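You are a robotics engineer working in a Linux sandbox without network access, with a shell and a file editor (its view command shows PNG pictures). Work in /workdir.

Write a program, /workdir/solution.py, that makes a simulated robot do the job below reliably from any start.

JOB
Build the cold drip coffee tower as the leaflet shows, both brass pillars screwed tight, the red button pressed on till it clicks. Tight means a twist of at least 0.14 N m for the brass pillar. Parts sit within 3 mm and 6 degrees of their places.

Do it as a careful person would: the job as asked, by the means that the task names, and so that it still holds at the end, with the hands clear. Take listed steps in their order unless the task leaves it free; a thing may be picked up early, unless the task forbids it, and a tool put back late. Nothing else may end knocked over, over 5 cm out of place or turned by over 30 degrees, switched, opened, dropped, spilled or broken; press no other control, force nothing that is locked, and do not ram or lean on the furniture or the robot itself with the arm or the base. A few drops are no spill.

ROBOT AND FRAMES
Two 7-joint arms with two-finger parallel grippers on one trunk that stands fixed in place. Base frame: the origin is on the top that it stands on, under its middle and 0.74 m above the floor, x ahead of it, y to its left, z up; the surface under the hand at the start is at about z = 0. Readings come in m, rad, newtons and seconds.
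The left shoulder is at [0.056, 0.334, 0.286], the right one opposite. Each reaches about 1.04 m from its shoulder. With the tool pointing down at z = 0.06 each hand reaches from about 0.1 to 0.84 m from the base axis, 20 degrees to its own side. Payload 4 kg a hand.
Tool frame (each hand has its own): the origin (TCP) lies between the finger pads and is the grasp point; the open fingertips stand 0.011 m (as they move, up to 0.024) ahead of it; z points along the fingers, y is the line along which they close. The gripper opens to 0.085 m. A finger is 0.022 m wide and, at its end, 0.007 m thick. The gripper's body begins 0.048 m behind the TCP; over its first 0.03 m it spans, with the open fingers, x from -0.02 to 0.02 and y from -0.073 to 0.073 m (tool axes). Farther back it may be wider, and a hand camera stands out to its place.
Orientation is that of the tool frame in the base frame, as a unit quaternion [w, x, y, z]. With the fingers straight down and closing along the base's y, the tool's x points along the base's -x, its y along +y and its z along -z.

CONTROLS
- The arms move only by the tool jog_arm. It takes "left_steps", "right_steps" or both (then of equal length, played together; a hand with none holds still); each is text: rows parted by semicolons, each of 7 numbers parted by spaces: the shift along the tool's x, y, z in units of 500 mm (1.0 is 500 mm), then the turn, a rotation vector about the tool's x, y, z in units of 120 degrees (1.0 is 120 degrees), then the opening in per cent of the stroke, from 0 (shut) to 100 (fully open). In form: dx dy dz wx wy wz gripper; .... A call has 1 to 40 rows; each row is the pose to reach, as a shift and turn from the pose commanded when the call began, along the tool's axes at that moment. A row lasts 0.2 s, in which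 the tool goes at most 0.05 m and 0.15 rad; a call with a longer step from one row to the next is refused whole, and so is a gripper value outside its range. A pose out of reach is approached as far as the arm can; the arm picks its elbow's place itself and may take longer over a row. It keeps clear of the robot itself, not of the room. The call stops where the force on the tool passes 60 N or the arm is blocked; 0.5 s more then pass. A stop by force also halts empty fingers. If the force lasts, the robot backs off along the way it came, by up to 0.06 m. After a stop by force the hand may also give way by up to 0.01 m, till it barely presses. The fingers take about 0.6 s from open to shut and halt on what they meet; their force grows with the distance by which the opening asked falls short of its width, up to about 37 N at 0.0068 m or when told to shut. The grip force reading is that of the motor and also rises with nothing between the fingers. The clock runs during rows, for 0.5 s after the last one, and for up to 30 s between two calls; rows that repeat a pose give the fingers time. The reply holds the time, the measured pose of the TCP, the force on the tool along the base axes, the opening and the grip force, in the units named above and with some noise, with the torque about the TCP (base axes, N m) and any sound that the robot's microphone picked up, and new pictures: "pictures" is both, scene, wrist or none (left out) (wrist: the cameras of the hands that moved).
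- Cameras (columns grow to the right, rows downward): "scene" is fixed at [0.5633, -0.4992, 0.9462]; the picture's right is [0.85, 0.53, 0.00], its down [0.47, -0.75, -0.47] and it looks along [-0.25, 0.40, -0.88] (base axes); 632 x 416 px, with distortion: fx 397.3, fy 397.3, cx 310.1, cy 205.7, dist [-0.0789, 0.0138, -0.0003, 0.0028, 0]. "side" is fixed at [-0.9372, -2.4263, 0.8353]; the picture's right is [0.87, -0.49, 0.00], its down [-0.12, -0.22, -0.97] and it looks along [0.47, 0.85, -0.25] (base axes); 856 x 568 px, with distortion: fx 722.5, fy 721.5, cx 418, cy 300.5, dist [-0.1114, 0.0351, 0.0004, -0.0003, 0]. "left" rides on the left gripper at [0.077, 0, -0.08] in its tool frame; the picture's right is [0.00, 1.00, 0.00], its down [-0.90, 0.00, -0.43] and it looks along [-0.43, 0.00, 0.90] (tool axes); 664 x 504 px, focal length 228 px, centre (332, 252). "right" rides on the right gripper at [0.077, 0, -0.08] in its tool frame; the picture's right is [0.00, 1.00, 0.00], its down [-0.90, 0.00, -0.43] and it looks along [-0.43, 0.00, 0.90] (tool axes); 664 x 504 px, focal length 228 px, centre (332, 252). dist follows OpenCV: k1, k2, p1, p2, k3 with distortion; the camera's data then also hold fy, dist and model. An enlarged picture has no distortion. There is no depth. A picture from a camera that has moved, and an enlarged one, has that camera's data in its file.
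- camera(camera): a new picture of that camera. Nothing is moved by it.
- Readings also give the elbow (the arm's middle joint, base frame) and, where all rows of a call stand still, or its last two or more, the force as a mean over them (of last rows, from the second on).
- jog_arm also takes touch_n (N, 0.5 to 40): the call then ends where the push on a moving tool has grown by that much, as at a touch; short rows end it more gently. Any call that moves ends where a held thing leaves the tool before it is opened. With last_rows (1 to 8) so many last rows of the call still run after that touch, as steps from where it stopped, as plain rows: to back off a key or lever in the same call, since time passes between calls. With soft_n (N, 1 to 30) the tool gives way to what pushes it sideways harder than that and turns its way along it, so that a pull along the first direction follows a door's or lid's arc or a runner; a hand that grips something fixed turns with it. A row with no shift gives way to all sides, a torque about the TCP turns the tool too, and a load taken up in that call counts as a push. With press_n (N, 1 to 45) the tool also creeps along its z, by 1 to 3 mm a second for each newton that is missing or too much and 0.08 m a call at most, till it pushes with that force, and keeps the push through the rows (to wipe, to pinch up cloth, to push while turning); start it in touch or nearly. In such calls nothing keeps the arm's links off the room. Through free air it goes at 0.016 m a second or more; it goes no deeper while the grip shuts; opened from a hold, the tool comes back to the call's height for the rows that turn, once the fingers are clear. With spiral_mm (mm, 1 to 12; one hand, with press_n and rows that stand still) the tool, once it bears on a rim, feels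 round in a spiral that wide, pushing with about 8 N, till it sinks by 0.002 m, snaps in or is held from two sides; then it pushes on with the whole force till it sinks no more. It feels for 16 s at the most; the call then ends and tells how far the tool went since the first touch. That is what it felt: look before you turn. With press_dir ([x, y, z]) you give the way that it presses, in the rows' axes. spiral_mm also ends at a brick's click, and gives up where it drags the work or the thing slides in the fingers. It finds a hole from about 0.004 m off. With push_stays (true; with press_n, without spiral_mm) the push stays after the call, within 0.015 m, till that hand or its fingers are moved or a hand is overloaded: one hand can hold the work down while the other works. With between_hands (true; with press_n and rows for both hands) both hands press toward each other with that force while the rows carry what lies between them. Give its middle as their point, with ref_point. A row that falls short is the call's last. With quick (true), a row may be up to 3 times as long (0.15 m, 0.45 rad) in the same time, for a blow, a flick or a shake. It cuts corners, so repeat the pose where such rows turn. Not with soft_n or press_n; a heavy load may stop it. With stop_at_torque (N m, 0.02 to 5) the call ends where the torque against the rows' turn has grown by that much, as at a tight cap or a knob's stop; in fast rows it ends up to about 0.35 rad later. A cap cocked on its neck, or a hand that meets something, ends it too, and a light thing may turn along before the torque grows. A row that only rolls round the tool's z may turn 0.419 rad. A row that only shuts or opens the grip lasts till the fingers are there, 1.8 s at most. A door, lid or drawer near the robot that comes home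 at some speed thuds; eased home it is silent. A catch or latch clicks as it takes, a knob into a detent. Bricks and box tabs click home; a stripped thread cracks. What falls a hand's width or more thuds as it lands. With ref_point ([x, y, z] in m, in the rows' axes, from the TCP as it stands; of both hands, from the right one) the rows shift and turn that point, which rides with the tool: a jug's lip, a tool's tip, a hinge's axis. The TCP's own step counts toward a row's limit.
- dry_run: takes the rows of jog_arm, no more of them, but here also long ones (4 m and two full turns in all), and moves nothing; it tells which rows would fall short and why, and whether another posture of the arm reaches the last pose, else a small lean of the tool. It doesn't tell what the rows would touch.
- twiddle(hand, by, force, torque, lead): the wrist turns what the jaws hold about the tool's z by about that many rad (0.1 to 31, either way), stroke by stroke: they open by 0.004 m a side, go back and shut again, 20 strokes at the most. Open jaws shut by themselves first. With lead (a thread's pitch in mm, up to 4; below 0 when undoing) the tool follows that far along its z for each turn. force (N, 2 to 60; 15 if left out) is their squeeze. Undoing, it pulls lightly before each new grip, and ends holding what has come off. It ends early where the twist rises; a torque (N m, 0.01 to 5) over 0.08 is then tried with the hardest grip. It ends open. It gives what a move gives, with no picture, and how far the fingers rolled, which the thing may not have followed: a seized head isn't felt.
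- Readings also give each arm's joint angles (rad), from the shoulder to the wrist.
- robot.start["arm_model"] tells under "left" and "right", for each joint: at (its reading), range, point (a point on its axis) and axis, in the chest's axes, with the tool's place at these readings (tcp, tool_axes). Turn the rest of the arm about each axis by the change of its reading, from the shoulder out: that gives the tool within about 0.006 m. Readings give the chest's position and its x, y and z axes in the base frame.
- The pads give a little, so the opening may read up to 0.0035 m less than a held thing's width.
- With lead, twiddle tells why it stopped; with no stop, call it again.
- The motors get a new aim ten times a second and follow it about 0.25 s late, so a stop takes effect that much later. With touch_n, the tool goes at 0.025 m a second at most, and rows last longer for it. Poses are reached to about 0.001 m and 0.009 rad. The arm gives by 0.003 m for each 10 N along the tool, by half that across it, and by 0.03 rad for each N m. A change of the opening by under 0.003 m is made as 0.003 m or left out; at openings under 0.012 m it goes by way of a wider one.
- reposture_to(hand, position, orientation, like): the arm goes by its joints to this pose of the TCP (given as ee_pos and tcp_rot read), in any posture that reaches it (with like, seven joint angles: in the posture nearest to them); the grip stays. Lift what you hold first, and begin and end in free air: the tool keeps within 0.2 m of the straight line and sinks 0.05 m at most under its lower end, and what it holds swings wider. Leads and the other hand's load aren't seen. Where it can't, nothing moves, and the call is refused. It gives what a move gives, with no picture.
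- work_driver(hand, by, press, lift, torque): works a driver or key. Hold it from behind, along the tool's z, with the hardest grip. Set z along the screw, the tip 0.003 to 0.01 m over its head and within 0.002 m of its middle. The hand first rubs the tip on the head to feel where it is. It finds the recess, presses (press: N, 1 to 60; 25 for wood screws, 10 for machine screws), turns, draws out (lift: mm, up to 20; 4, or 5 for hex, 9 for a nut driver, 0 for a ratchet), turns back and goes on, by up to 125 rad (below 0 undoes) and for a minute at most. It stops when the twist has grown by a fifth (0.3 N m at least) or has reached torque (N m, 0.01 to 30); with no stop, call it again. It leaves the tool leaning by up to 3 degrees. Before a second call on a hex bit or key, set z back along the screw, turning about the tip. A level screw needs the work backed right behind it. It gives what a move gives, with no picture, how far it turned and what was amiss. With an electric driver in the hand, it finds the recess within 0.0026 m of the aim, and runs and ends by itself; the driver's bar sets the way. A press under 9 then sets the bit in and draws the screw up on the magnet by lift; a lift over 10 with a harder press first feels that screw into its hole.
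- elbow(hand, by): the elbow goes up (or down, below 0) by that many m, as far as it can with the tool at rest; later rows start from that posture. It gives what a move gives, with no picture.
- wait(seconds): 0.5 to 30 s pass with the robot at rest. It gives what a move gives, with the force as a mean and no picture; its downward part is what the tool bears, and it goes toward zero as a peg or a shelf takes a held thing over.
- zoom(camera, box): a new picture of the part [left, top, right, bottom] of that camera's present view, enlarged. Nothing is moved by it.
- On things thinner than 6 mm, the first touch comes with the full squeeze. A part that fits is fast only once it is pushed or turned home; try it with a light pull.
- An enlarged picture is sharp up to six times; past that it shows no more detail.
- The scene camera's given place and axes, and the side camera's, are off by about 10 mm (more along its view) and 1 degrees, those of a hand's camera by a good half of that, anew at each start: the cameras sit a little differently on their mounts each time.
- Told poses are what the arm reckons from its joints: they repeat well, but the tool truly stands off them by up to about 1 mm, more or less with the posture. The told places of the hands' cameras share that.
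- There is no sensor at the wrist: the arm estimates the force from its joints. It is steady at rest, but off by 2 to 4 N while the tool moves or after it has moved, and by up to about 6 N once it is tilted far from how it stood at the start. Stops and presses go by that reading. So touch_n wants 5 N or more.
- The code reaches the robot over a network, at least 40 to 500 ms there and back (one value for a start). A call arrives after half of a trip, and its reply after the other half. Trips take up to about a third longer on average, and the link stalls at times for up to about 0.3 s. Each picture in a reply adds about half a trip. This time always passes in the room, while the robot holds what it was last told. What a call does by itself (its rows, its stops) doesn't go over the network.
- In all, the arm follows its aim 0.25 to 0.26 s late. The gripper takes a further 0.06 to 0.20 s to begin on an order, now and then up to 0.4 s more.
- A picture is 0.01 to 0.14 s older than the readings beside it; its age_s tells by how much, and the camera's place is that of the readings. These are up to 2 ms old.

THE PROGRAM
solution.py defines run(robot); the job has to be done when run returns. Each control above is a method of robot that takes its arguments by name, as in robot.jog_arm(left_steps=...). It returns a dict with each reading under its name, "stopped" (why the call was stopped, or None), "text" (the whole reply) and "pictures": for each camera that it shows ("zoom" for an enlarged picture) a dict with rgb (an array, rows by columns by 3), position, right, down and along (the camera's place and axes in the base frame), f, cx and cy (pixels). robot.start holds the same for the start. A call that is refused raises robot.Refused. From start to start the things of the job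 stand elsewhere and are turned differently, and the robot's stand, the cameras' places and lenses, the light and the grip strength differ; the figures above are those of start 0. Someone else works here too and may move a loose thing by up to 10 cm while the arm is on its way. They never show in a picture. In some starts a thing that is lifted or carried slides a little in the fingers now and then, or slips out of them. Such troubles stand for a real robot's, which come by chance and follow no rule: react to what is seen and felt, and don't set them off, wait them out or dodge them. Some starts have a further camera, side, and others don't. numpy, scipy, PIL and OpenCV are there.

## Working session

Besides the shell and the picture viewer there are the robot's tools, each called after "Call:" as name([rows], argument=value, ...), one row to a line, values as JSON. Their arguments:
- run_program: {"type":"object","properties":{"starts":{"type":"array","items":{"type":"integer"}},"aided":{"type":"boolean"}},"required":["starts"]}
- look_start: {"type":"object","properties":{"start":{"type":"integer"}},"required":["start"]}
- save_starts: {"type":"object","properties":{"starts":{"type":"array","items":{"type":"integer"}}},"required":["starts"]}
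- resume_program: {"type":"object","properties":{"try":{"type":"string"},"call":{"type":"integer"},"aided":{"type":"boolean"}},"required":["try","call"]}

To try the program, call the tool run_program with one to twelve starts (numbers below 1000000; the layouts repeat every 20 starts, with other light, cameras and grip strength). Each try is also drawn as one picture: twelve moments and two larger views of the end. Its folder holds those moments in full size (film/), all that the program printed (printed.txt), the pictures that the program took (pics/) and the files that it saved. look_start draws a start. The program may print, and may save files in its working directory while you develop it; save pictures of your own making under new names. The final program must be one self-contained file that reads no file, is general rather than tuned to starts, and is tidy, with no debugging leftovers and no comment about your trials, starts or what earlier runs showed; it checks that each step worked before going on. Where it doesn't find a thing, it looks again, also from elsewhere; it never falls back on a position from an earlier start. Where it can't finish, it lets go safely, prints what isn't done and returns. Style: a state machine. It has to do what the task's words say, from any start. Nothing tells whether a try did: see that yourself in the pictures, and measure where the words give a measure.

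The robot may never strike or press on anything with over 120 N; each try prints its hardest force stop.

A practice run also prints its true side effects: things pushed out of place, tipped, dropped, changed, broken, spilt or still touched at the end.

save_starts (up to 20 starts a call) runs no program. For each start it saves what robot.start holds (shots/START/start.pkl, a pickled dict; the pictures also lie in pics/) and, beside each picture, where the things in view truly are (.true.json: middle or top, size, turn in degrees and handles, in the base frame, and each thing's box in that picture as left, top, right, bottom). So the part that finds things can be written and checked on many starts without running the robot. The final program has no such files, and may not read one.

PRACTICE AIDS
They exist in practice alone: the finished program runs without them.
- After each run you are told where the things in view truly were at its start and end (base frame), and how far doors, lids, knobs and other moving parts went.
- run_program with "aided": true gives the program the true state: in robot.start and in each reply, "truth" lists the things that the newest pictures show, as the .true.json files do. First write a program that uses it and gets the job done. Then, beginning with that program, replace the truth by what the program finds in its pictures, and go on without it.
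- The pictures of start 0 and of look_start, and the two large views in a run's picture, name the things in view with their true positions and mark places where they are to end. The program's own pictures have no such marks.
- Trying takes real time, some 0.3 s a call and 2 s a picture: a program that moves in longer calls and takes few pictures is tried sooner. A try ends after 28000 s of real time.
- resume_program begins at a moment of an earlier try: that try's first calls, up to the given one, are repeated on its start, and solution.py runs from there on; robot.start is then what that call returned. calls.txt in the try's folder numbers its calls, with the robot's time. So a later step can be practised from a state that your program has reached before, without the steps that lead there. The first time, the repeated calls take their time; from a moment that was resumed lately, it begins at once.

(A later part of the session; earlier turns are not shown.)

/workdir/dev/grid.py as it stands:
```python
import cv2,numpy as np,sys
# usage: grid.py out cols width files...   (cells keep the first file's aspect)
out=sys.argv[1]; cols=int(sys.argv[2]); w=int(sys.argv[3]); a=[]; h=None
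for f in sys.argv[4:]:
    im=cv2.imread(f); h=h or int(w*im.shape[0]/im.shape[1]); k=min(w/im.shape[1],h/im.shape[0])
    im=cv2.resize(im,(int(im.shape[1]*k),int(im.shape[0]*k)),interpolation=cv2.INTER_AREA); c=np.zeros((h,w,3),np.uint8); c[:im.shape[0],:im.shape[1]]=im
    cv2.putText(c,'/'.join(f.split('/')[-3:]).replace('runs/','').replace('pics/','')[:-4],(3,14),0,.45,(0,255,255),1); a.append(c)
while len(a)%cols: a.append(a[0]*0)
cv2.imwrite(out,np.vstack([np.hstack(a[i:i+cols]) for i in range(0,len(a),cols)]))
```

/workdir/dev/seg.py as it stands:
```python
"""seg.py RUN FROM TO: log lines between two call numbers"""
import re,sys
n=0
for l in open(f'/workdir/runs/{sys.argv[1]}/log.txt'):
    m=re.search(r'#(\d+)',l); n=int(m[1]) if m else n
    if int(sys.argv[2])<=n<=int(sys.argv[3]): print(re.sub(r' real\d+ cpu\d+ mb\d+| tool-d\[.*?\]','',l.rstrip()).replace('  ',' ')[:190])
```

```bash
cd /workdir; cat src/c_sparts.py; python3 dev/seg.py 031_start124 582 660 | cut -c1-170 | head -50; echo ------; python3 dev/seg.py 031_start129 533 660 | cut -c1-170 | grep -v "^ near" | head -70
```

```text
SPAN = 58
SHAPES = {
    "leaflet": Shape(Slab(297, 420, 1)),
    "mat": Shape(Slab(230, 290, 8)),
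    "socket": Shape(Lathe(0, 0, 11.5, 0, 11.5, 24, 3, 24, 3, 1, 0, 1)),
    "stand": Shape(Lathe(0, 0, 11.5, 0, 11.5, 24, 2.65, 24, 2.65, 83.3, 1.45, 85, 0, 85)),
    "ring": Shape(Lathe(0, 0, 14.1, 0, 14.1, 12, 5.4, 12, 5.4, 1, 0, 1)),
    "base": Shape(Slab(156.8, 88, 18), Lathe(35, 18, 33.5, 18, 33.5, 20.3, 30.4, 20.3, 30.4, 18, 29, 18),
                  *[Lathe(10, 18, 8.9, 18, 8.9, 99.5, 8.3, 100, 4, 100, 4, 119.2, 3, 121, 0, 121, at=x)
                    for x in (-SPAN, SPAN)]),
    "coaster": Shape(Lathe(0, 0, 28.2, 0, 29, 0.8, 29, 9, 26, 9, 25.5, 6.2, 0, 6.2)),
    "carafe": Shape(Lathe(0, 0, 23.6, 0, 24.6, 1, 24.6, 4.5, 28, 10, 28, 36.4, 21.5, 49, 21.5, 56, 19, 56, 19, 50,
                          25.5, 37, 25.5, 9, 22.7, 4, 0, 4), clear=True),
    "collar": Shape(Lathe(12, 0, 16.5, 0, 17.9, 1.4, 17.9, 6, 23, 6, 23, 14, 6.9, 14, 6.9, 0, 12, 0)),
    "deck": Shape(Slab(152, 60, 8, [(0, 21.2), (-SPAN, 4.5), (SPAN, 4.5)])),
    "pillar": Shape(Lathe(0, 18, 4.35, 18, 4.35, 0, 9, 0, 9, 65.8, 8, 66.8, 4, 66.8, 4, 86, 3.1, 87, 0, 87)),
    "chamber": Shape(Lathe(0, 0, 18.8, 0, 20.5, 2, 20.5, 14, 26, 14, 26, 18, 21, 18, 21, 52, 18.5, 52, 18.5, 4,
                           0, 4), clear=True),
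    "filter": Shape(Lathe(0, 0, 16, 0, 17, 1, 17, 4, 2.45, 4, 2.45, 32, 5, 32, 6, 33, 6, 43, 4.8, 44, 0, 44)),
    "spreader": Shape(Lathe(0, 5, 13.5, 5, 13.5, 0, 16.3, 0, 17.8, 1.5, 17.8, 6, 23, 6, 23, 13, 22, 14, 0, 14)),
    "finial": Shape(Lathe(0, 14, 4.35, 14, 4.35, 0, 8.5, 0, 9, 0.5, 9, 13.6, 8, 19, 3, 23, 0, 23)),
    "seat": Shape(Lathe(0, 0, 3, 0, 5, 2, 5, 12, 19.5, 12, 20.7, 13.3, 20.7, 22.2, 27, 22.2, 27, 26.2, 10, 26.2,
                        10, 39, 8.8, 40, 4.2, 40, 3.2, 38.5, 3.2, 20, 0, 20)),
    "rod": Shape(Lathe(0, 0, 1.45, 0, 2.65, 1.4, 2.65, 83.3, 1.45, 85, 0, 85)),
    "tank": Shape(Lathe(20, 0, 27, 0, 29, 2, 29, 46, 26.9, 46, 26.9, 4, 10.8, 4, 10.8, 0, 20, 0), clear=True),
    "lid": Shape(Lathe(12, 6, 22, 6, 22, 0, 24.8, 0, 25.9, 1.4, 25.9, 7, 29, 7, 29, 10.4, 9.8, 10.4, 9.8, 20.4,
                       4.4, 20.4, 3.4, 19.4, 3.4, 7, 4.4, 6, 12, 6)),
    "button": Shape(Lathe(0, 8.6, 2.9, 8.6, 2.9, 0.6, 3.5, 0, 8, 0, 8, 8.7, 7, 10, 8, 11.2, 8, 14, 6, 16, 0, 16)),
}

# Each kind's colour (lightness, red against green, green against blue) in the shade and in the sheen,
# and how far it may stray from the line between them.
GREY = (0.065, 0.02)
BLACK = (4.15, *GREY), (4.5, *GREY), (0.22, 0.05, 0.04)
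WALNUT = (4.4, 0.232, 0.125), (4.95, 0.185, 0.06), (0.18, 0.045, 0.025)
WOOD = (4.7, 0.215, 0.16), (5.0, 0.215, 0.155), (0.3, 0.04, 0.035)
COLOURS = {
    "leaflet": ((5.3, 0.08, 0.04), (5.5, 0.08, 0.04), (0.2, 0.04, 0.04)),
    "mat": ((4.9, *GREY), (5.1, *GREY), (0.25, 0.04, 0.03)),
    "socket": ((4.65, *GREY), (5.0, *GREY), (0.25, 0.04, 0.03)),
    "stand": ((4.65, *GREY), (5.0, *GREY), (0.25, 0.04, 0.03)),
    "ring": ((4.75, *GREY), (5.1, *GREY), (0.25, 0.04, 0.03)),
    "base": ((4.35, *GREY), (4.7, *GREY), (0.2, 0.04, 0.035)),
    "coaster": ((4.9, 0.275, 0.22), (5.2, 0.265, 0.21), (0.25, 0.04, 0.03)),
    "carafe": ((4.85, 0.07, 0.06), (5.15, 0.07, 0.06), (0.25, 0.07, 0.05)),
    "collar": ((4.65, 0.68, 0.175), (5.0, 0.68, 0.175), (0.3, 0.14, 0.07)),
    "deck": WALNUT,
    "pillar": ((4.45, 0.2, 0.28), (4.85, 0.25, 0.42), (0.4, 0.07, 0.09)),
    "chamber": ((4.45, 0.37, 0.25), (4.75, 0.37, 0.25), (0.25, 0.1, 0.08)),
    "filter": ((4.9, *GREY), (5.4, *GREY), (0.35, 0.05, 0.04)),
    "spreader": ((5.45, 0.078, 0.035), (5.6, 0.078, 0.035), (0.2, 0.05, 0.04)),
    "finial": BLACK,
    "seat": BLACK,
    "rod": ((4.6, 0.085, 0.045), (5.2, 0.07, 0.03), (0.3, 0.06, 0.05)),
    "tank": ((4.5, -0.1, -0.045), (4.85, -0.1, -0.045), (0.3, 0.1, 0.06)),
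    "lid": WALNUT,
    "button": ((4.4, 0.64, 0.04), (4.75, 0.6, 0.04), (0.35, 0.2, 0.07)),
}
 fit#582 find_anew lid[354. 161.3 -0.1] lean[0. 0.] d[-0.5 0.3 0. ] ev[0.0, 0.0]
 search lid 0.43 lid[239.4 199.4 24.6] lean[0.4 0.8] [10s]
 near 0.45 lid[239.5 199.5 23.7] lean[0.1 0.1]
== approach lid left #583 t1198.4
 plan right yaw -74 open 44 q [ 0.94 1.03 -0.95 1.03 0.81 1.55 0.11]
locate lid right #586 t1252.1
 fit#588 refind lid[239.6 200.4 20.4] lean[0.1 0. ] d[ 0.1 0.9 -0.1] ev[0.66]
 near 0.56 lid[239.5 200.7 20.9] lean[-0.2 -0. ]
 fit#588 refind lid[240. 198.  0.1] lean[-0.1 -0. ] d[ 0.3 -2.4 0.2] ev[0.33]
pick lid right #588 t1252.1
 fit#590 measure_part lid[239.6 200.6 20.4] lean[-0.1 -0.1] d[ 0.  0.2 -0. ] ev[0.56]
 #592 t1257.0 jog_arm {'touch_n': 12} p[237.4 207.2 43.8] F[-1.2, 1.2, 4.0] w37.7 g0.6 stopped in row 6 (right hand): TOUCH
 !! Trouble the fingers met something on their way
recover lid right #592 t1257.0
== approach lid right #594 t1259.7
 #595 t1261.9 elbow {'hand': 'right', 'by': 0.054952056154219275} p[234.2 221.1 153.4] F[-0.5, 0.9, 0.2] w36.0 g0.0
 plan right yaw 73 open 44 q [ 1.14 1.21 -0.69 0.42 0.6  1.9  3.02]
locate lid right #596 t1297.0
 TRUTH [((240, 198, 10), 180, 138.0)]
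 fit#598 refind lid[240.3 198.1 20.3] lean[-0. -0.] d[ 0.7 -2.5 -0. ] ev[0.7]
 near 0.58 lid[240.3 198.1 20.1] lean[-0.1 0.1]
 fit#598 refind lid[240. 198.3 -0. ] lean[0. 0.] d[-0.3 0.2 0. ] ev[0.45]
pick lid right #598 t1297.0
 fit#600 measure_part lid[240.1 198.2 20.4] lean[-0.1 -0.1] d[-0.2 0.1 -0. ] ev[0.65]
 #602 t1302.2 jog_arm {'touch_n': 12} p[244. 209.7 43.4] F[0.5, 1.5, 3.2] w38.9 g0.0 stopped in row 6 (right hand): TOUCH
 !! Trouble the fingers met something on their way
recover lid right #602 t1302.2
 #603 t1304.1 jog_arm {} p[243.9 209.3 42.7] F[-0.8, 0.7, 1.6] w38.9 g0.3 stopped in row 1 (right hand): the held thing left the tool; the commanded pose is now the measu
== approach lid right #604 t1305.3
 plan right yaw -75 open 44 q [ 1.29 1.06 -0.23 0.65 0.31 1.72 0.41]
locate lid right #605 t1340.6
 TRUTH [((239, 194, 10), 180, 139.0)]
 fit#607 refind lid[239.2 193.8 20.7] lean[-0.1 -0.1] d[-0.9 -4.4 0.4] ev[0.74]
 near 0.62 lid[239.3 193.4 20.3] lean[ 0. -0.2]
 fit#607 refind lid[239.4 192.  0.5] lean[0.1 0.1] d[ 0.2 -1.8 0.2] ev[0.39]
pick lid right #607 t1340.6
 fit#609 measure_part lid[239.5 193.3 20.5] lean[-0. -0.2] d[ 0.2 -0.5 0.1] ev[0.62]
 #611 t1347.6 jog_arm {'touch_n': 12} p[237. 205.6 43.8] F[-0.9, 2.4, 3.9] w36.8 g0.7 stopped in row 6 (right hand): TOUCH
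 !! Trouble the fingers met something on their way
recover lid right #611 t1347.6
== approach lid right #613 t1351.1
 plan left yaw -135 open 27 q [ 0.03 0.21 -0.13 2.27 -0.28 0.87 -0.74]
locate lid left #616 t1399.4
 TRUTH [((240, 192, 11), 174, 143.0)]
 fit#618 refind lid[239.6 191.6 20.6] lean[-0. -0.3] d[ 0.1 -1.8 0.1] ev[0.4]
 near 0.27 lid[237.3 189.9 -0.3] lean[0. 0.]
 near 0.30 lid[240. 192.7 20.5] lean[ 1.6 -3.4]
 fit#618 refind lid[237.7 190.3  0.4] lean[0. 0.3] d[-1.9 -1.1 0.2] ev[0.29]
pick lid left #618 t1399.4
 fit#620 measure_part lid[239.5 191.2 20.5] lean[ 0. -0.3] d[-0.1 -0.4 0. ] ev[0.28]
------
 fit#533 find_anew lid[ 503.2 -310.2  6.9] lean[15.9 -0.8] d[0. 0. 0.] ev[0.0]
 search lid 0.09 lid[333.3 -31.1 -0.9] lean[ 1.9 -1.1] [6s]
 search lid 0.08 lid[334.5 -29.5 17.5] lean[ 1.4 -0.6] [8s]
 search lid 0.10 lid[293.2 81.5 117.9] lean[13.7 25.7] [6s]
 search lid 0.04 lid[271.1  9.4 192.4] lean[-14.1 -0.9] [7s]
 #545 t1042.8 elbow {'hand': 'right', 'by': 0.018473198584156192} p[ 232.8 -253.  309.2] F[1.5, -0.5, -1.9] w85.3 g0.1
 search lid 0.41 lid[ 239.2 -203.8  19.8] lean[0.6 0.7] [8s]
== approach lid right #559 t1060.8
 plan right yaw -10 open 44 q [-0.23 0.23 -0.78 2.27 0.1  0.81 2.35]
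locate lid right #561 t1080.4
 fit#563 refind lid[ 239.8 -203.5  20.4] lean[0.1 0.1] d[ 0.1 0.1 -0. ] ev[0.77]
 fit#563 refind lid[ 240.3 -203.2  0. ] lean[-0.1 -0.1] d[0.4 0.3 0. ] ev[0.41]
pick lid right #563 t1080.4
 fit#565 measure_part lid[ 239.6 -203.6  20.4] lean[0. 0.1] d[-0.2 -0.1 -0. ] ev[0.73]
 #567 t1084.7 jog_arm {'touch_n': 12} p[ 246.9 -204.4  43.9] F[2.4, -1.0, 4.0] w34.8 g2.1 stopped in row 5 (right hand): TOUCH
 !! Trouble the fingers met something on their way
recover lid right #567 t1084.7
== approach lid right #569 t1087.5
 #570 t1105.2 jog_arm {} p[ 325.3 -184.1 285.3] F[1.7, -0.9, -1.5] w85.3 g0.0 heard: thud
 plan left yaw 175 open 44 q [ 0.81 0.92 -0.94 1.26 0.73 1.3 -1.65]
locate lid left #572 t1115.0
 TRUTH [((251, 187, 15), 12, 104.0)]
 fit#574 refind lid[ 238.1 -203.4  20.4] lean[-0.1 0. ] d[-1.5 0.2 0.1] ev[0.01]
 fit#574 refind lid[ 240.8 -204.  -0. ] lean[ 0.1 -0. ] d[ 2.7 -0.6 -0.1] ev[0.01]
 search lid 0.00 [0s]
 !! Trouble it is no longer where it was
recover lid left #574 t1115.0
search lid left #576 t1117.7
 #577 t1119.7 elbow {'hand': 'left', 'by': 0.053813189935695616} p[ 239.2 -203.2 154.7] F[0.9, -1.4, -0.7] w44.0 g0.1
 #581 t1129.7 elbow {'hand': 'left', 'by': 0.08220594999351027} p[ 256.8 -224.4 180.2] F[1.5, -1.0, -0.6] w85.3 g0.1
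 fit#583 find_anew lid[ 239.3 -204.  20.7] lean[-0.1 0.2] d[-0.3 -0.3 0.3] ev[0.02, 0.01]
 search lid 0.03 lid[ 112.7 -364.8  5.9] lean[ 0.3 16.3] [4s]
 #587 t1152.9 elbow {'hand': 'right', 'by': 0.0396175375810508} p[433.9 -18.6 310.1] F[0.3, -0.2, 0.2] w85.3 g0.0
 search lid 0.52 lid[249.9 188.8  2.2] lean[-4.9 -4.6] [7s]
== approach lid left #610 t1180.2
 plan left yaw 22 open 44 q [ 0.58 0.16 -0.44 2.31 0.33 0.79 1.49]
locate lid left #612 t1195.4
 fit#614 refind lid[252.4 189.5  3.2] lean[-12.9 -11.3] d[0.7 0. 0. ] ev[0.59]
 fit#614 refind lid[246.2 184.5 22.6] lean[12.9 11.3] d[-1.6 -1. -0.1] ev[0.32]
pick lid left #614 t1195.4
 fit#616 measure_part lid[252.3 189.5  3.2] lean[-12.9 -11.2] d[-0.1 -0. -0. ] ev[0.45]
 #618 t1199.7 jog_arm {'touch_n': 12} p[245.5 183.2 38.3] F[2.1, -0.8, 0.0] w43.5 g0.0
 grip 19.7
carry lid left #620 t1202.6
 load#621 lid[252.6 188.9 43.9] lean[-12.4 -11.1] 0.6:[0.22] 1.7:[0.35]
 yaw 61 q [ 0.31 0.15 -0.29 1.64 -0.09 1.33 1.49] grip 19.7
align lid left #622 t1207.2
 load#623 lid[352.3 97.2 289.9] lean[1.7 3.4] 0.3:[0.54] -1.4:[0.67]
 fit#624 refit_tower deck[323.1 43. 173.9] lean[0. 0.] yaw 173.9 d[-0.8 -0.7 -0.1] ev[0.47]
 fit#625 measure_mate tank[323.8 44.3 185.8] lean[0. 0.] d[ 0.  0.4 -0.1] ev[0.83]
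 fit#626 measure_mate rod[323.4 43. 171.2] lean[0.1 0.2] d[-0.2 -0.7 -0. ] ev[0.87]
 #628 t1211.8 jog_arm {'touch_n': 7.0} p[323.2 42. 295.8] F[2.0, 0.7, 1.0] w19.7 g23.1
 fit#630 side_view deck[323.9 43.4 174.5] lean[0. 0.] yaw 173.9 d[0.9 0.4 0.6] ev[0.6]
 load#630 lid[324.1 42.8 259.9] lean[0.2 0.3] 1.5:[0.65, 0.56] 1.5:[0.65, 0.56] 2.4:[0.59, 0.58] 1.3:[0.64, 0.51]
insert lid left #630 t1211.8
 #631 t1213.3 jog_arm {'touch_n': 12} p[322.8 42.1 289.5] F[2.9, -0.8, -0.1] w19.7 g23.0
 #632 t1215.0 jog_arm {'touch_n': 7.0} p[322.8 42.1 278.1] F[1.3, -1.4, -1.2] w19.7 g22.9
 #634 t1218.6 jog_arm {'touch_n': 7.0} p[322.9 43.4 260.8] F[2.0, -0.8, 0.4] w19.7 g22.6 stopped in row 7 (left hand): TOUCH
 RESULT lid off [-0.  0.2 0.1]
release lid left #634 t1218.6
verify lid left #636 t1221.5
 TRUTH [((325, 45, 236), 0, 143.0)]
 fit#639 side_view deck[324.  43.4 174.5] lean[0. 0.] yaw 173.9 d[0.9 0.4 0.6] ev[0.61]
 fit#639 inspect lid[323.4 44.5 224.7] lean[ 0.1 -0.9] d[-0.4 0.2 -0.1] ev[0.47, 0.51]
OUTCOME lid ok
== approach button left #639 t1222.9
 plan right yaw 90 open 40 q [-0.18 0.16 -0.12 2.27 0.03 0.72 -1.53]
locate button right #641 t1233.8
 fit#643 refind button[ 329.2 -350.2  8. ] lean[0. 0.] d[-0.7 0.5 0. ] ev[0.83]
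 fit#643 refind button[ 329.2 -350.9  24. ] lean[ 0. -0.] d[ 0. -0.7 -0. ] ev[0.58]
```

```bash
cd /workdir; python3 dev/seg.py 031_start127 516 700 | cut -c1-175 | grep -v "^ near" | head -90
```

```text
 #516 t1055.4 jog_arm {} p[258.7 37.7 335.1] F[1.1, 1.1, 0.2] w65.2 g0.1 heard: thud GRIPDIP 35.7->0.1
 DROP tank #516 carry row 10 at [258.7 37.7 335.1]
 !! Slip the tank slipped out of the fingers
recover tank left #516 t1055.4
search tank left #518 t1057.2
 TRUTH [((264, -29, 34), 32, -133.0)]
 fit#524 find_anew tank[ 194.4 -244.5  -0.6] lean[0. 0.] d[ 0.3 1. -0.6] ev[0.0, 0.0]
 search tank 0.60 tank[269.7 -20.1 12.7] lean[-16.1 -24.7] [18s]
== approach tank left #525 t1066.3
 plan left yaw 99 open 82 q [ 1.44 0.64 0.02 1.58 0.37 1.23 -0.14]
locate tank left #532 t1128.2
 fit#534 refind tank[268.8 -18.6 14.1] lean[-16. -25.2] d[-0.7 1.5 0.1] ev[0.79]
 fit#534 refind tank[255.9 -38.4 53.5] lean[16. 25.2] d[-0.1 0.4 0.2] ev[0.58]
pick tank left #534 t1128.2
 fit#536 measure_part tank[268.9 -18.2 14.1] lean[-16. -25.3] d[0. 0.3 0. ] ev[0.8]
 #538 t1134.0 jog_arm {'touch_n': 12} p[258.4 -34.  46.8] F[1.3, 0.3, 0.0] w82.0 g0.0
 grip 58.0
carry tank left #540 t1136.8
 load#541 tank[269.3 -18.5 53.7] lean[-15.8 -25.3] -0.3:[0.68] -0.4:[0.67] -7.2:[0.15] -17.8:[0.06] -25.7:[0.07]
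 yaw 99 q [ 1.37 0.7  0.04 1.75 0.43 0.99 -0.16] grip 58.0
set_down tank left #543 t1148.7
 !! Trouble the hand finds no way to put it down
recover tank left #543 t1148.7
carry tank left #544 t1154.7
 load#545 tank[269.2 -18.1 104. ] lean[-15.9 -25.4] -0.1:[0.63] -0.3:[0.62] -9.9:[0.05] -19.4:[0.07] -21.5:[0.06]
 yaw 137 q [ 1.05 -0.09 0.18 1.87 0.04 1.23 -0.12] grip 58.0
align tank left #548 t1170.9
 load#549 tank[273.3 98. 297. ] lean[-0.1 -0. ] -0.0:[0.74] -0.7:[0.66] -5.8:[0.3] -16.5:[0.14] -25.2:[0.15]
 fit#550 refit_tower deck[318.7 53.9 174. ] lean[0. 0.] yaw 85.4 d[ 2.6 -3.4 -0.1] ev[0.17]
 fit#551 measure_mate seat[319.8 54.6 159.8] lean[0. 0.] d[0.5 0.8 0. ] ev[0.07]
 #554 t1175.9 jog_arm {'touch_n': 7.0} p[319.9 54.4 302.1] F[1.9, 0.5, 0.9] w58.0 g36.4 stopped in row 9 (left hand): TOUCH
 fit#557 side_view deck[318.8 54. 173.4] lean[0. 0.] yaw 85.4 d[ 0.1 0. -0.7] ev[0.1]
 load#557 tank[319.4 54.3 271.8] lean[-0.1 -0.1] 0.3:[0.7, 0.23] 0.3:[0.7, 0.23] 2.2:[0.5, 0.31] -0.0:[0.71, 0.24] -9.1:[0.15, 0.07] -15.8:[0.15, 0.05] -23.3:[0.14, 0.01]
insert tank left #557 t1176.6
 #558 t1178.8 jog_arm {'touch_n': 12} p[321.4 55. 301.5] F[2.3, 1.1, 2.7] w58.0 g35.7 stopped in row 2 (left hand): TOUCH
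 !! Trouble the left arm stopped: stopped in row 2 (left hand): the force on the tool changed by as much as was asked; the commanded pose now lies on the row's line, as far al
recover tank left #558 t1178.8
set_down tank left #559 t1180.2
 load#561 tank[ 139.2 -160.1  51.1] lean[0.3 0.2] 0.2:[0.67] -0.4:[0.7] -9.5:[0.15] -16.8:[0.14] -25.1:[0.15]
 #563 t1196.3 jog_arm {'touch_n': 7.0} p[ 139.9 -159.1  38.3] F[0.8, 1.2, 1.0] w58.0 g36.3 stopped in row 27 (left hand): TOUCH
== approach tank left #565 t1199.0
 plan right yaw 10 open 82 q [ 0.9  0.21 0.18 2.27 2.91 -0.94 -0.38]
locate tank right #567 t1211.6
 TRUTH [((140, -160, 23), 0, -122.0)]
 fit#569 refind tank[ 139.6 -159.9  -0.1] lean[0. 0.] d[-0.4 0.1 -0.1] ev[0.8]
 fit#569 refind tank[ 139.7 -159.9  46. ] lean[ 0. -0.] d[ 0.1 -0.  0.1] ev[0.62]
pick tank right #569 t1211.6
 fit#571 measure_part tank[ 139.8 -159.9  -0. ] lean[0. 0.] d[ 0.2 -0.1 -0. ] ev[0.81]
 #573 t1216.5 jog_arm {'touch_n': 12} p[ 141.4 -158.9  38.4] F[0.0, -0.6, 0.3] w82.4 g0.1
 grip 58.0
carry tank right #575 t1219.4
 load#576 tank[ 139.8 -159.9  40. ] lean[-0.1 -0. ] -0.2:[0.74] -1.6:[0.67] -6.7:[0.45] -17.9:[0.29] -24.0:[0.25]
 yaw -100 q [ 1.03 0.05 0.25 1.76 2.95 -1.09 -2.46] grip 58.0
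align tank right #577 t1226.3
 load#578 tank[308.5 -5.1 297.6] lean[-0.2 0.4] -0.5:[0.66] -2.0:[0.63] -7.1:[0.37] -18.4:[0.19] -24.3:[0.2]
 fit#579 refit_tower deck[318.  54.8 174. ] lean[0. 0.] yaw 86.5 d[-0.7 0.9 -0.1] ev[0.2]
 fit#580 measure_mate seat[319.2 54.1 159.7] lean[0. 0.] d[ 0.6 -0.6 -0. ] ev[0.03]
 #582 t1230.6 jog_arm {'touch_n': 7.0} p[318.9 53. 302.8] F[-0.7, -0.7, 0.4] w58.0 g36.4 stopped in row 10 (right hand): TOUCH
 fit#585 side_view deck[319.5 53.4 175.5] lean[0. 0.] yaw 86.5 d[ 1.5 -1.4 1.5] ev[0.29]
 load#585 tank[318.9 53.6 270. ] lean[-0.2 0.1] -1.0:[0.65, 0.49] -1.0:[0.65, 0.49] 3.1:[0.52, 0.27] -1.0:[0.65, 0.49] -7.0:[0.35, 0.11] -17.1:[0.22, 0.1] -23.3:[0.21, 0.08]
insert tank right #585 t1231.3
 #586 t1233.7 jog_arm {'touch_n': 12} p[320.1 52.5 301. ] F[0.5, -1.9, -0.3] w58.0 g35.8 stopped in row 2 (right hand): TOUCH
 !! Trouble the right arm stopped: stopped in row 2 (right hand): the force on the tool changed by as much as was asked; the commanded pose now lies on the row's line, as far 
recover tank right #586 t1233.7
carry tank right #587 t1235.1
 load#588 tank[318.7 53.9 296.5] lean[ 0. -0.2] 0.1:[0.23] -2.3:[0.24] -10.9:[0.26] -14.8:[0.25] -22.3:[0.12]
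 yaw -100 q [ 1.02 0.05 0.25 1.76 2.93 -1.09 -2.44] grip 58.0
align tank right #589 t1238.5
 load#590 tank[308.6 -4.5 296.3] lean[ 0. -0.2] 0.0:[0.21] -2.9:[0.23] -11.5:[0.22] -15.4:[0.2] -24.8:[0.18]
 fit#591 refit_tower deck[318.7 54.6 174. ] lean[0. 0.] yaw 87.0 d[ 0.7 -0.2 -0. ] ev[0.21]
 fit#592 measure_mate seat[319.  54.7 159.7] lean[0. 0.] d[-0.3 0.2 0. ] ev[0.02]
 #595 t1244.2 jog_arm {'touch_n': 7.0} p[320.1 52.9 298.9] F[0.0, -0.4, 0.4] w58.0 g35.9 stopped in row 10 (right hand): TOUCH
 fit#598 side_view deck[319.1 53.5 175.7] lean[0. 0.] yaw 87.0 d[ 0.4 -1.1 1.7] ev[0.27]
 load#598 tank[319.  53.9 267.8] lean[-0.1 0.1] 0.9:[0.24, 0.27] 1.0:[0.28, 0.21] 5.2:[0.27, 0.19] -1.1:[0.24, 0.23] -9.0:[0.25, 0.11] -14.5:[0.19, 0.1] -22.6:[0.16, -0.04]
insert tank right #598 t1245.2
 #599 t1249.0 jog_arm {'touch_n': 12} p[318.3 53. 261.1] F[-0.1, -1.1, 1.1] w58.0 g36.3 stopped in row 4 (right hand): TOUCH
 !! Trouble the right arm stopped: stopped in row 4 (right hand): the force on the tool changed by as much as was asked; the commanded pose now lies on the row's line, as far 
recover tank right #599 t1249.0
set_down tank right #600 t1250.6
 load#602 tank[ 339.1 -180.  58.1] lean[-0. 0.] -0.1:[0.19] -3.1:[0.19] -12.6:[0.21] -16.2:[0.19] -25.0:[0.16]
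 #604 t1262.2 jog_arm {'touch_n': 7.0} p[ 339.3 -180.4  51.8] F[-0.3, -1.2, -0.3] w58.0 g36.2 stopped in row 25 (right hand): TOUCH
== approach tank right #606 t1264.9
 plan right yaw -160 open 82 q [ 1.43 0.46 1.27 2.17 2.57 -0.91 -2.61]
locate tank right #607 t1274.6
 TRUTH [((341, -176, 31), 0, 117.0)]
 fit#609 refind tank[ 341.2 -175.6  7.9] lean[0. 0.] d[ 1.2 4.4 -0.1] ev[0.69]
 fit#609 refind tank[ 340.6 -176.  54. ] lean[-0. 0.] d[-0.6 -0.4 0.1] ev[0.48]
pick tank right #609 t1274.6
 fit#611 measure_part tank[ 341.4 -175.5  7.9] lean[0. 0.] d[ 0.2 0. -0.1] ev[0.66]
 #613 t1280.2 jog_arm {'touch_n': 12} p[ 341.2 -175.3  44.8] F[0.7, 0.5, -1.4] w82.0 g0.0
```

```bash
cd /workdir; python3 dev/seg.py 031_start128 496 545 | cut -c1-175 | head -40;  for s in 121 123 125 126 129; do echo == $s; grep -E "OUTCOME|DROP button|snap" runs/031_start$s/log.txt | tail -3 | cut -c1-150; done
```

```text
 fit#496 find_anew rod[ 364.9 -336.3  7.9] lean[0. 0.] d[ 0.  0.3 -0.1] ev[-0.03]
 search rod 0.59 rod[134. -59.8  4.5] lean[57.1 -4.9] [14s]
 near 0.52 rod[133.7 -59.7  2.3] lean[57.1 -4.9]
== approach rod right #497 t1316.2
 plan left yaw 175 open 12 q [ 0.86 0.72 -0.79 1.57 0.54 1.25 -1.7 ]
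locate rod left #500 t1362.0
 fit#502 refind rod[133.2 -58.6  2.5] lean[57.1 -4.9] d[-0.5 1.1 -0.2] ev[0.41]
 near 0.21 rod[132.6 -63.4  4.1] lean[57.3 -0.9]
 near 0.37 rod[134.3 -59.  4. ] lean[57.1 -4.9]
pick rod left #502 t1362.0
 fit#504 measure_part rod[133. -59.5  2.4] lean[57.1 -4.9] d[-0.2 -0.9 -0.3] ev[0.4]
 #506 t1369.2 jog_arm {'touch_n': 12} p[183.9 -66.4 26.2] F[0.4, 0.4, 0.9] w11.5 g0.1
 !! Trouble the fingers closed to 0 mm, not on it
recover rod left #507 t1370.8
search rod left #509 t1373.8
 #511 t1379.3 elbow {'hand': 'left', 'by': 0.012679586248115271} p[154.7 -80.9 179.8] F[-0.8, -0.3, -0.6] w84.8 g0.1
 TRUTH [((177, -57, 3), 90, 85.0)]
 #515 t1388.9 elbow {'hand': 'left', 'by': 0.02399703923780505} p[177.8 -36.5 180.2] F[0.5, -1.6, 0.7] w84.8 g0.1
 fit#517 find_anew rod[134.3 -56.5  3.7] lean[57.1 -4.9] d[1.3 2.9 1.3] ev[0.1, 0.15]
 search rod 0.51 rod[134.2 -51.9  3.2] lean[57. -4.9] [26s]
 near 0.50 rod[134.3 -52.  1.2] lean[56.8 -4.9]
== approach rod left #518 t1388.9
 plan right yaw -176 open 12 q [ 0.29 0.68 -0.17 1.7 -0.36 1.35 -0.27]
locate rod right #520 t1422.6
 fit#522 refind rod[133.2 -52.9  2.6] lean[56.8 -4.9] d[-1. -0.9 0.2] ev[0.42]
 near 0.34 rod[140.7 -49.1  0.4] lean[56.4 -8.9]
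 near 0.46 rod[130.9 -53.7  1.8] lean[57.1 -4.9]
pick rod right #522 t1422.6
 fit#524 measure_part rod[132.1 -53.4  2. ] lean[57.1 -4.9] d[ 1.2 0.3 -0.6] ev[0.55]
 #526 t1430.0 jog_arm {'touch_n': 12} p[197.7 -61.2 27.6] F[0.7, 0.0, 0.8] w12.0 g0.1
 !! Trouble the fingers closed to 0 mm, not on it
recover rod right #527 t1431.6
search rod right #529 t1435.0
 TRUTH [((177, -50, 3), 90, -94.0)]
 fit#535 find_anew rod[133.9 -48.6  3.6] lean[57.1 -4.9] d[1.8 4.8 1.5] ev[0.35, 0.38]
 search rod 0.50 rod[134.3 -47.4  3.3] lean[57.1 -4.9] [20s]
 near 0.43 rod[134.5 -47.3  2.7] lean[57.1 -4.9]
== approach rod right #536 t1444.3
 !! Trouble neither hand can get at it
recover rod right #536 t1444.3
== 121
OUTCOME lid ok
  DROP button #616 carry row 7 at [ 376.7 -206.4  239.1]
  #648 t1293.7 jog_arm {'touch_n': 12} p[241.5 -19.7 260.4] F[0.5, 0.6, 2.4] w15.2 g17.3 heard: snap | stopped in row 5 (right hand): TOUCH
== 123
OUTCOME lid ok
  DROP button #678 carry row 11 at [332.3 -74.3 273.3]
  #707 t1748.7 jog_arm {'touch_n': 12} p[288.9  65.6 274.9] F[-0.6, -0.1, -1.8] w15.6 g22.4 heard: snap | stopped in row 5 (right hand): TOUCH
== 125
OUTCOME lid ok
  DROP button #823 carry row 10 at [269.   11.5 302.8]
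  #852 t1965.9 jog_arm {'touch_n': 12} p[290.   90.  275.5] F[-0.4, -0.4, 1.1] w16.0 g18.1 heard: snap | stopped in row 5 (right hand): TOUCH
== 126
OUTCOME lid plain
  DROP button #782 carry row 3 at [ 481.  -233.7  308. ]
  #811 t1831.2 jog_arm {'touch_n': 12} p[284.4 109.6 274.4] F[0.7, 0.7, 13.0] w15.6 g21.2 heard: snap
== 129
OUTCOME lid ok
  DROP button #651 carry row 3 at [ 319.1 -279.5  184.4]
  #679 t1271.9 jog_arm {'touch_n': 12} p[324.2  45.4 272.6] F[0.5, 0.6, 10.2] w15.7 g15.1 heard: snap
```

```bash
cd /workdir/runs/031_start127; ls f5[2-9]* | head -30; python3 ../../dev/grid.py /workdir/dev/t.png 2 660 f550* f551* f579* f580*; cd /workdir; grep -h "measure_mate" runs/0{27,29,30}_start*/log.txt | sed -e 's/.*measure_mate \([a-z]*\).*ev\[\(.*\)\]/\1 \2/' | sort -k1,1 -k2,2n | awk '{a[$1]=a[$1]" "$2; n[$1]++} END{for(k in a) print k,n[k],substr(a[k],1,50)}';  grep -h "refit_tower" runs/0{27,29,30}_start*/log.txt | sed -e 's/.*refit_tower \([a-z]*\).*ev\[\(.*\)\]/\1 \2/' | sort -k1,1 -k2,2n | awk '{a[$1]=a[$1]" "$2; n[$1]++} END{for(k in a) print k,n[k],substr(a[k],1,120)}'
```

```text
f524_find_anew_tank131.jpg
f534_refind_tank132.jpg
f534_refind_tank133.jpg
f536_measure_part_tank134.jpg
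f541_load_tank.jpg
f545_load_tank.jpg
f549_load_tank.jpg
f550_refit_tower_deck135.jpg
f551_measure_mate_seat136.jpg
f557_load_tank.jpg
f557_side_view_deck137.jpg
f561_load_tank.jpg
f569_refind_tank138.jpg
f569_refind_tank139.jpg
f571_measure_part_tank140.jpg
f576_load_tank.jpg
f578_load_tank.jpg
f579_refit_tower_deck141.jpg
f580_measure_mate_seat142.jpg
f585_load_tank.jpg
f585_side_view_deck143.jpg
f588_load_tank.jpg
f590_load_tank.jpg
f591_refit_tower_deck144.jpg
f592_measure_mate_seat145.jpg
f598_load_tank.jpg
f598_side_view_deck146.jpg
rod 65  0.64 0.73 0.74 0.75 0.75 0.76 0.76 0.76 0.76 0.77
coaster 30  0.53 0.79 0.79 0.79 0.8 0.8 0.8 0.81 0.82 0.82 0.
pillar 115  0.08 0.1 0.18 0.18 0.22 0.24 0.25 0.25 0.27 0.28 
base 150  0.0 0.0 0.0 0.0 0.0 0.01 0.02 0.03 0.04 0.04 0.07
tank 28  0.71 0.72 0.74 0.75 0.75 0.77 0.77 0.77 0.77 0.78
seat 56  0.56 0.6 0.61 0.61 0.63 0.64 0.64 0.65 0.65 0.65 
deck 58  0.0 0.59 0.64 0.66 0.68 0.69 0.7 0.71 0.71 0.72 0
chamber 58  0.58 0.59 0.59 0.6 0.61 0.61 0.62 0.62 0.62 0.63 
carafe 30  0.58 0.59 0.63 0.64 0.64 0.64 0.65 0.65 0.66 0.67
base 40  0.47 0.49 0.49 0.5 0.52 0.52 0.54 0.55 0.57 0.6 0.6 0.64 0.64 0.66 0.66 0.66 0.66 0.67 0.67 0.67 0.67 0.67 0.68 0.69 0.
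deck 121  0.1 0.22 0.23 0.24 0.24 0.25 0.25 0.27 0.28 0.28 0.37 0.39 0.44 0.44 0.45 0.45 0.47 0.47 0.47 0.48 0.48 0.49 0.49 0.49 
```

View /workdir/dev/t.png

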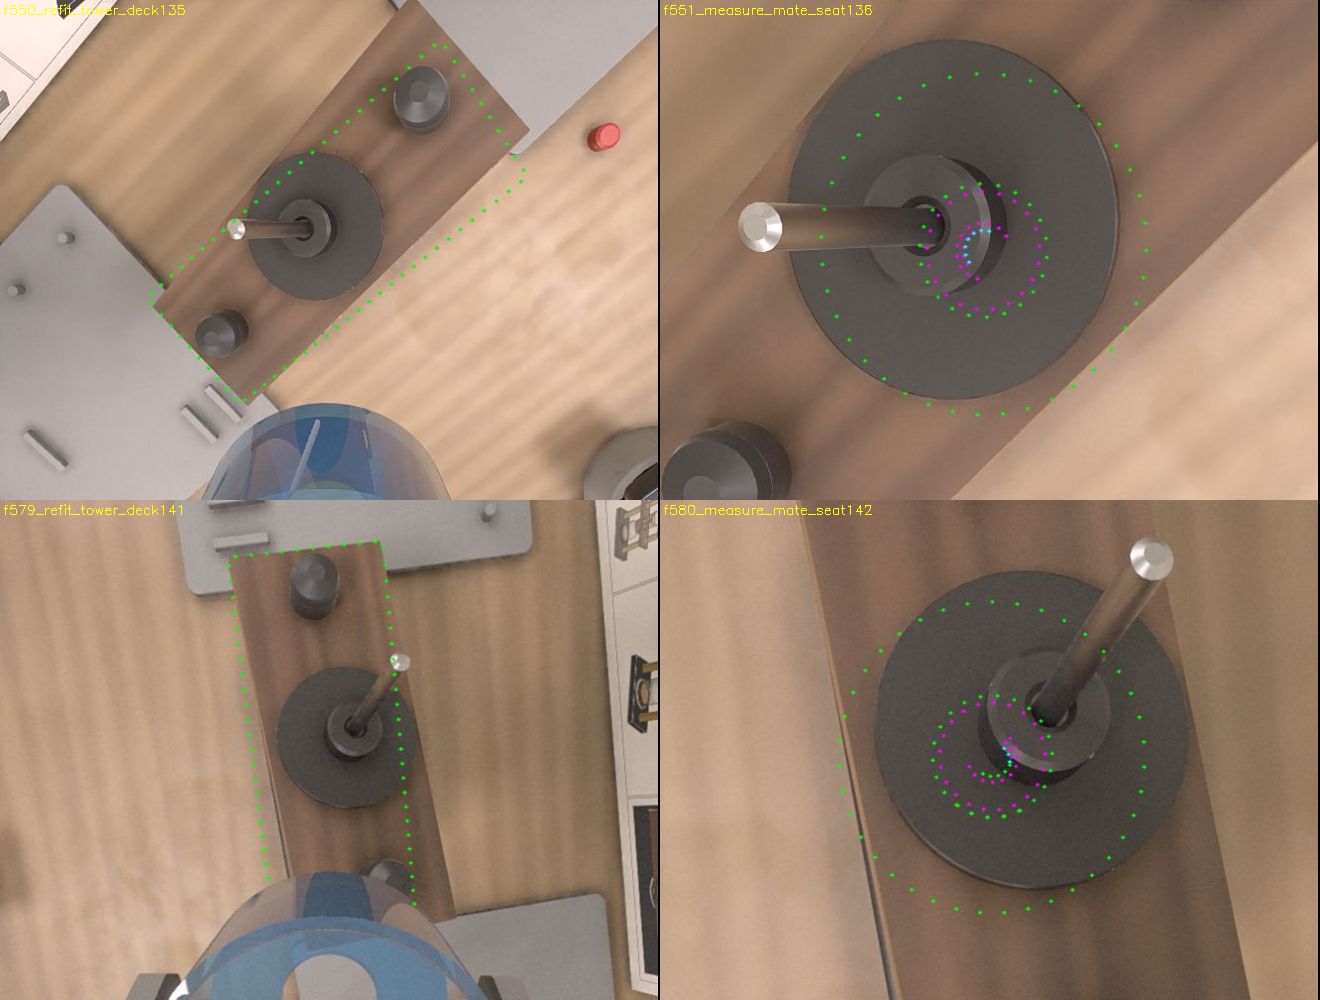

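```bash
cd /workdir; python3 dev/seg.py 031_start122 342 440 | cut -c1-175 | grep -v "^ near" | head -48; echo; python3 dev/seg.py 031_start121 309 330 | cut -c1-175 | head -12; grep -l "measure_mate deck.*ev\[0.0\]" runs/0{27,29,30}_start*/log.txt
```

```text
 fit#342 find_anew filter[ 294.6 -184.9  7.9] lean[0. 0.] d[-0.6 2.5 -0.2] ev[-0.03, 0.01]
 search filter 0.39 filter[ 293.1 -157.7  25.8] lean[ 52. -17.8] [13s]
== approach filter right #343 t858.0
 plan left yaw 152 open 36 q [-1.28 -0.72 -2.45 1.64 0.09 0.73 -0.96]
locate filter left #346 t903.4
 fit#348 refind filter[ 293. -157.5  25.8] lean[ 51.8 -18.5] d[-0.2 0. -0. ] ev[0.58]
 fit#348 refind filter[ 330.1 -170.  13.4] lean[-51.8 18.5] d[-2.6 1.7 -0. ] ev[0.18]
pick filter left #348 t903.4
 fit#350 measure_part filter[ 292.5 -157.5  25.7] lean[ 51.9 -18.7] d[-0.5 -0.1 -0.1] ev[0.59]
 #352 t908.5 jog_arm {'touch_n': 12} p[ 323.4 -171.6  39.7] F[0.5, -1.2, -0.9] w35.7 g0.0
 grip 12.0
carry filter left #354 t911.1
 load#355 filter[ 269.3 -154.6  65.9] lean[ 51.8 -18.7] -0.1:[0.31] -2.8:[0.3]
 yaw 153 q [-1.4 -0.85 -2.49 1.68 0.03 0.53 -0.92] grip 12.0
set_down filter left #355 t911.1
 load#357 filter[ 218.8 -159.8  71.1] lean[ 42.4 -35.4] -0.3:[0.35] -2.2:[0.32]
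 #359 t921.4 jog_arm {'touch_n': 7.0} p[ 244.9 -182.1  39.8] F[0.9, 1.2, 3.6] w12.0 g30.8
== approach filter left #361 t924.2
 plan right yaw 140 open 36 q [ 0.11 0.24 -0.11 2.22 -0.26 0.87 -0.74]
locate filter right #363 t943.0
 TRUTH [((232, -179, 19), 106, -142.0)]
 fit#365 refind filter[ 217.4 -163.9  25.2] lean[ 42.3 -35.5] d[-1.4 -3.9 -0.2] ev[0.2]
 fit#365 refind filter[ 248.8 -189.5  14.1] lean[-47.7 28.2] d[-1.7 1.  0.2] ev[0.15]
== approach filter right #365 t943.0
 plan right yaw 149 open 36 q [ 0.35 0.36 -0.1  2.03 -0.08 1.03 -0.9 ]
locate filter right #366 t951.6
 fit#368 refind filter[ 214.3 -168.9  25.4] lean[ 47.8 -28.1] d[ 0.4 -0.1 -0.1] ev[0.56]
 fit#368 refind filter[ 249.8 -189.8  14.4] lean[-47.8 28.1] d[-1.2 0.7 0.2] ev[0.17]
pick filter right #368 t951.6
 fit#370 measure_part filter[ 214.7 -168.9  25.5] lean[ 47.8 -28. ] d[ 0.3 -0.1 0. ] ev[0.63]
 #372 t956.8 jog_arm {'touch_n': 12} p[ 259. -191.7  36.6] F[1.4, -1.0, 1.6] w35.7 g0.1
 !! Trouble the fingers closed to 0 mm, not on it
recover filter right #373 t958.5
search filter right #375 t961.2
 TRUTH [((225, -200, 19), 106, 93.0)]
 fit#381 find_anew filter[ 213.5 -165.7  25. ] lean[ 47.8 -28.1] d[-1.2 3.3 -0.4] ev[0.03, 0.01]
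 search filter 0.38 filter[ 203.8 -201.1  25.7] lean[55. -0.3] [15s]
== approach filter right #382 t967.8
 plan left yaw -180 open 36 q [-1.87 -0.95 -2.46 1.03 -0.73 1.55 -0.67]
locate filter left #385 t1001.3
 fit#387 refind filter[ 204.1 -200.5  25.4] lean[55.2 -0.2] d[ 0.3 0.7 -0.2] ev[0.62]
 fit#387 refind filter[ 243.4 -200.6  13.9] lean[-55.2  0.2] d[-3.1 0.  0.3] ev[0.16]
pick filter left #387 t1001.3
 fit#389 measure_part filter[ 203.9 -200.3  25.4] lean[55.2 -0.1] d[-0.2 0.2 -0. ] ev[0.61]
 #391 t1006.4 jog_arm {'touch_n': 12} p[ 253.1 -200.8  35.4] F[1.8, -1.7, 0.5] w36.0 g0.0
 grip 12.0
carry filter left #393 t1009.4
 load#394 filter[ 215.6 -200.  65.3] lean[55.2 -0.1] 0.8:[0.49] 0.7:[0.49]

 fit#309 find_anew filter[ 283.9 -234.1  7.8] lean[0. 0.] d[ 1.7 1.8 -0.3] ev[0.01, 0.01]
 search filter 0.43 filter[ 305.8 -257.8  24.4] lean[ 49. -25.] [11s]
 near 0.46 filter[ 305.8 -257.9  24.6] lean[ 49.1 -24.8]
== approach filter right #310 t747.3
 !! Trouble neither hand can get at it
recover filter right #310 t747.3
== approach filter right #312 t776.6
 !! Trouble neither hand can get at it
recover filter right #312 t776.6
== approach filter right #314 t795.0
 !! Trouble neither hand can get at it
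recover filter right #314 t795.0
runs/029_start104/log.txt
```

```bash
cd /workdir; grep -B8 -A22 "measure_mate deck.*ev\[0.0\]" runs/029_start104/log.txt | sed -e 's/ real.*//; s/tool-d\[[^]]*\]//; s/  */ /g' | cut -c1-170; grep -h -B3 -A3 "measure_mate base.*ev\[0.0[0-9]*\]" runs/030_start*/log.txt | sed -e 's/ real.*//; s/tool-d\[[^]]*\]//; s/  */ /g' | cut -c1-120 | head -24
```

```text
 grip 41.2
carry chamber right #207 t638.2
 load#208 chamber[ 215.7 -406.6 40.2] lean[ 0. -0.] 0.2:[0.59] -1.2:[0.57] -9.1:[0.31] -17.3:[0.3] -23.5:[0.29] -32.1:[0.23]
 yaw -70 q [ 0.43 0.2 -0.02 2.24 -1.2 1.06 2.32] grip 41.2
align chamber right #210 t650.0
 load#211 chamber[228.6 44.8 237.8] lean[ 0. -0.2] 0.4:[0.58] -0.5:[0.57] -7.4:[0.4] -16.5:[0.26] -23.2:[0.23] -31.2:[0.19]
 fit#212 track_tower deck[208.5 100.8 99.9] lean[0. 0.] yaw 19.7 d[0. 0. 0.] ev[0.0]
 fit#213 track_tower deck[210.1 100.7 99.9] lean[0. 0.] yaw 19.8 d[ 1.6 -0.1 -0.1] ev[0.75]
 fit#214 measure_mate deck[210.1 100.7 99.9] lean[0. 0.] yaw 19.8 d[0. 0. 0.] ev[0.0]
 #217 t661.2 jog_arm {'touch_n': 7.0} p[214.6 88.1 158.7] F[1.0, -0.7, -0.3] w41.2 g21.4 
 fit#219 side_view deck[210. 100.7 99.9] lean[0. 0.] yaw 19.8 d[-0.1 0. 0. ] ev[0.78]
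 load#219 chamber[209.6 101.3 116.3] lean[ 0.2 -0.2] 0.8:[0.59, 0.3] 0.8:[0.59, 0.3] 1.7:[0.53, 0.18] 0.5:[0.57, 0.3] -12.1:[0.32, 0.03] -15.3:[0.28, 0.03] -25.7:[0.27, 0
insert chamber right #219 t661.2
 #220 t664.3 jog_arm {'touch_n': 12} p[215.1 87.6 153.8] F[1.0, 0.0, -0.3] w41.2 g20.8 
 #221 t667.6 jog_arm {'touch_n': 7.0} p[214.9 87.9 137. ] F[0.9, 0.0, 0.0] w41.2 g20.6 stopped in row 11 (right hand): TOUCH
 RESULT chamber off [-0.1 0.5 0.7]
release chamber right #221 t667.6
verify chamber right #223 t670.8
 fit#226 side_view deck[210. 100.8 99.9] lean[0. 0.] yaw 19.8 d[-0.1 0.1 0. ] ev[0.63]
 fit#226 inspect chamber[211.3 100. 93.7] lean[-0.1 -0. ] d[ 1.2 -0.7 -0.1] ev[0.27, 0.68]
== approach filter right #226 t672.3
 plan right yaw -30 open 36 q [ 0.54 0.12 -0.03 2.33 -0. 0.7 2.05]
locate filter right #227 t679.3
 fit#229 refind filter[ 269.8 -192.8 8. ] lean[0. 0.] d[0.2 0.5 0. ] ev[0.57]
 near 0.57 filter[ 269.7 -192.7 8.3] lean[0. 0.]
 fit#229 refind filter[ 268. -192.1 52. ] lean[ 0. -0.] d[-1.9 0.7 -0.1] ev[0.07]
pick filter right #229 t679.3
 fit#231 measure_part filter[ 269.7 -192.5 8. ] lean[0. 0.] d[-0.1 0.3 0. ] ev[0.63]
 #233 t685.6 jog_arm {'touch_n': 12} p[ 269.6 -192.5 66.8] F[-0.4, 0.5, 0.3] w35.6 g0.1 
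 grip 12.0
carry filter right #235 t688.6
 load#120 deck[286. -13.4 163. ] lean[-0.2 0.2] yaw -6.3 -0.1:[0.72] -0.5:[0.7] -7.7:[0.18]
 fit#121 refit_tower base[323.2 43. -0.3] lean[0. 0.] yaw 173.6 d[0.4 0.1 0.3] ev[0.5]
 fit#122 measure_mate base[323.3 42.9 -0.3] lean[0. 0.] yaw 173.6 d[ 0.1 -0.1 0. ] ev[0.76]
 fit#123 measure_mate base[323. 43.2 -0.2] lean[0. 0.] yaw 173.6 d[-0.2 0.2 0.1] ev[0.0]
 #126 t211.9 jog_arm {'touch_n': 7.0} p[323.2 43.3 145.1] F[-0.9, 0.4, -0.4] w60.0 g30.7 
 fit#128 side_view base[323.8 43.9 1.4] lean[0. 0.] yaw 173.6 d[0.6 1. 1.8] ev[0.5]
 load#128 deck[323.3 43. 128.1] lean[0.1 0.1] yaw -6.5 -0.1:[0.67, 0.71] -0.0:[0.67, 0.71] 0.0:[0.67, 0.7] -0.1:[0.67, 0
--
align first pillar left #152 t260.8
 load#153 pillar[248.4 111.2 171.5] lean[-0.1 -0.1] 0.2:[0.42] -0.5:[0.47] -12.2:[0.13] -15.5:[0.12] -25.1:[0.1] -31.2:[
 fit#154 refit_tower deck[236. 110.1 100.7] lean[0. 0.] yaw 93.3 d[-0.2 0.8 -0.1] ev[0.65]
 fit#155 measure_mate base[236.5 109.4 0.8] lean[0. 0.] yaw 93.4 d[ 1.1 -0.6 -0. ] ev[0.09]
 #158 t267.0 jog_arm {'touch_n': 7.0} p[240.6 51.3 183.6] F[0.2, 0.0, -3.1] w17.6 g33.7 
 fit#160 side_view deck[237. 110.3 100. ] lean[0. 0.] yaw 93.3 d[ 1. 0.1 -0.7] ev[0.35]
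 load#160 pillar[240.6 51.5 129.7] lean[0.1 0.9] -0.1:[0.51, 0.33] -0.1:[0.5, 0.33] 1.3:[0.33, 0.42] -0.6:[0.47, 0.3] -6
--
align lower deck left #135 t217.3
 load#136 deck[378.1 70.6 163.7] lean[ 0.2 -0.2] yaw 84.7 -0.1:[0.67] -0.3:[0.66] -8.1:[0.21]
 fit#137 refit_tower base[320.9 106.2 0.6] lean[0. 0.] yaw 84.8 d[ 0.7 0.1 -0. ] ev[0.52]
 fit#138 measure_mate base[320.7 106.2 0.7] lean[0. 0.] yaw 84.8 d[-0.3 0.1 0. ] ev[0.07]
 fit#139 measure_mate base[320.8 106.2 0.7] lean[0. 0.] yaw 84.8 d[-0.2 0. 0. ] ev[0.69]
 #142 t222.0 jog_arm {'touch_n': 7.0} p[321.2 105.6 146. ] F[3.1, 0.5, 3.2] w60.1 g28.7 
 fit#144 side_view base[320.2 106.1 0.2] lean[0. 0.] yaw 84.8 d[-0.7 -0. -0.5] ev[0.44]
--
```

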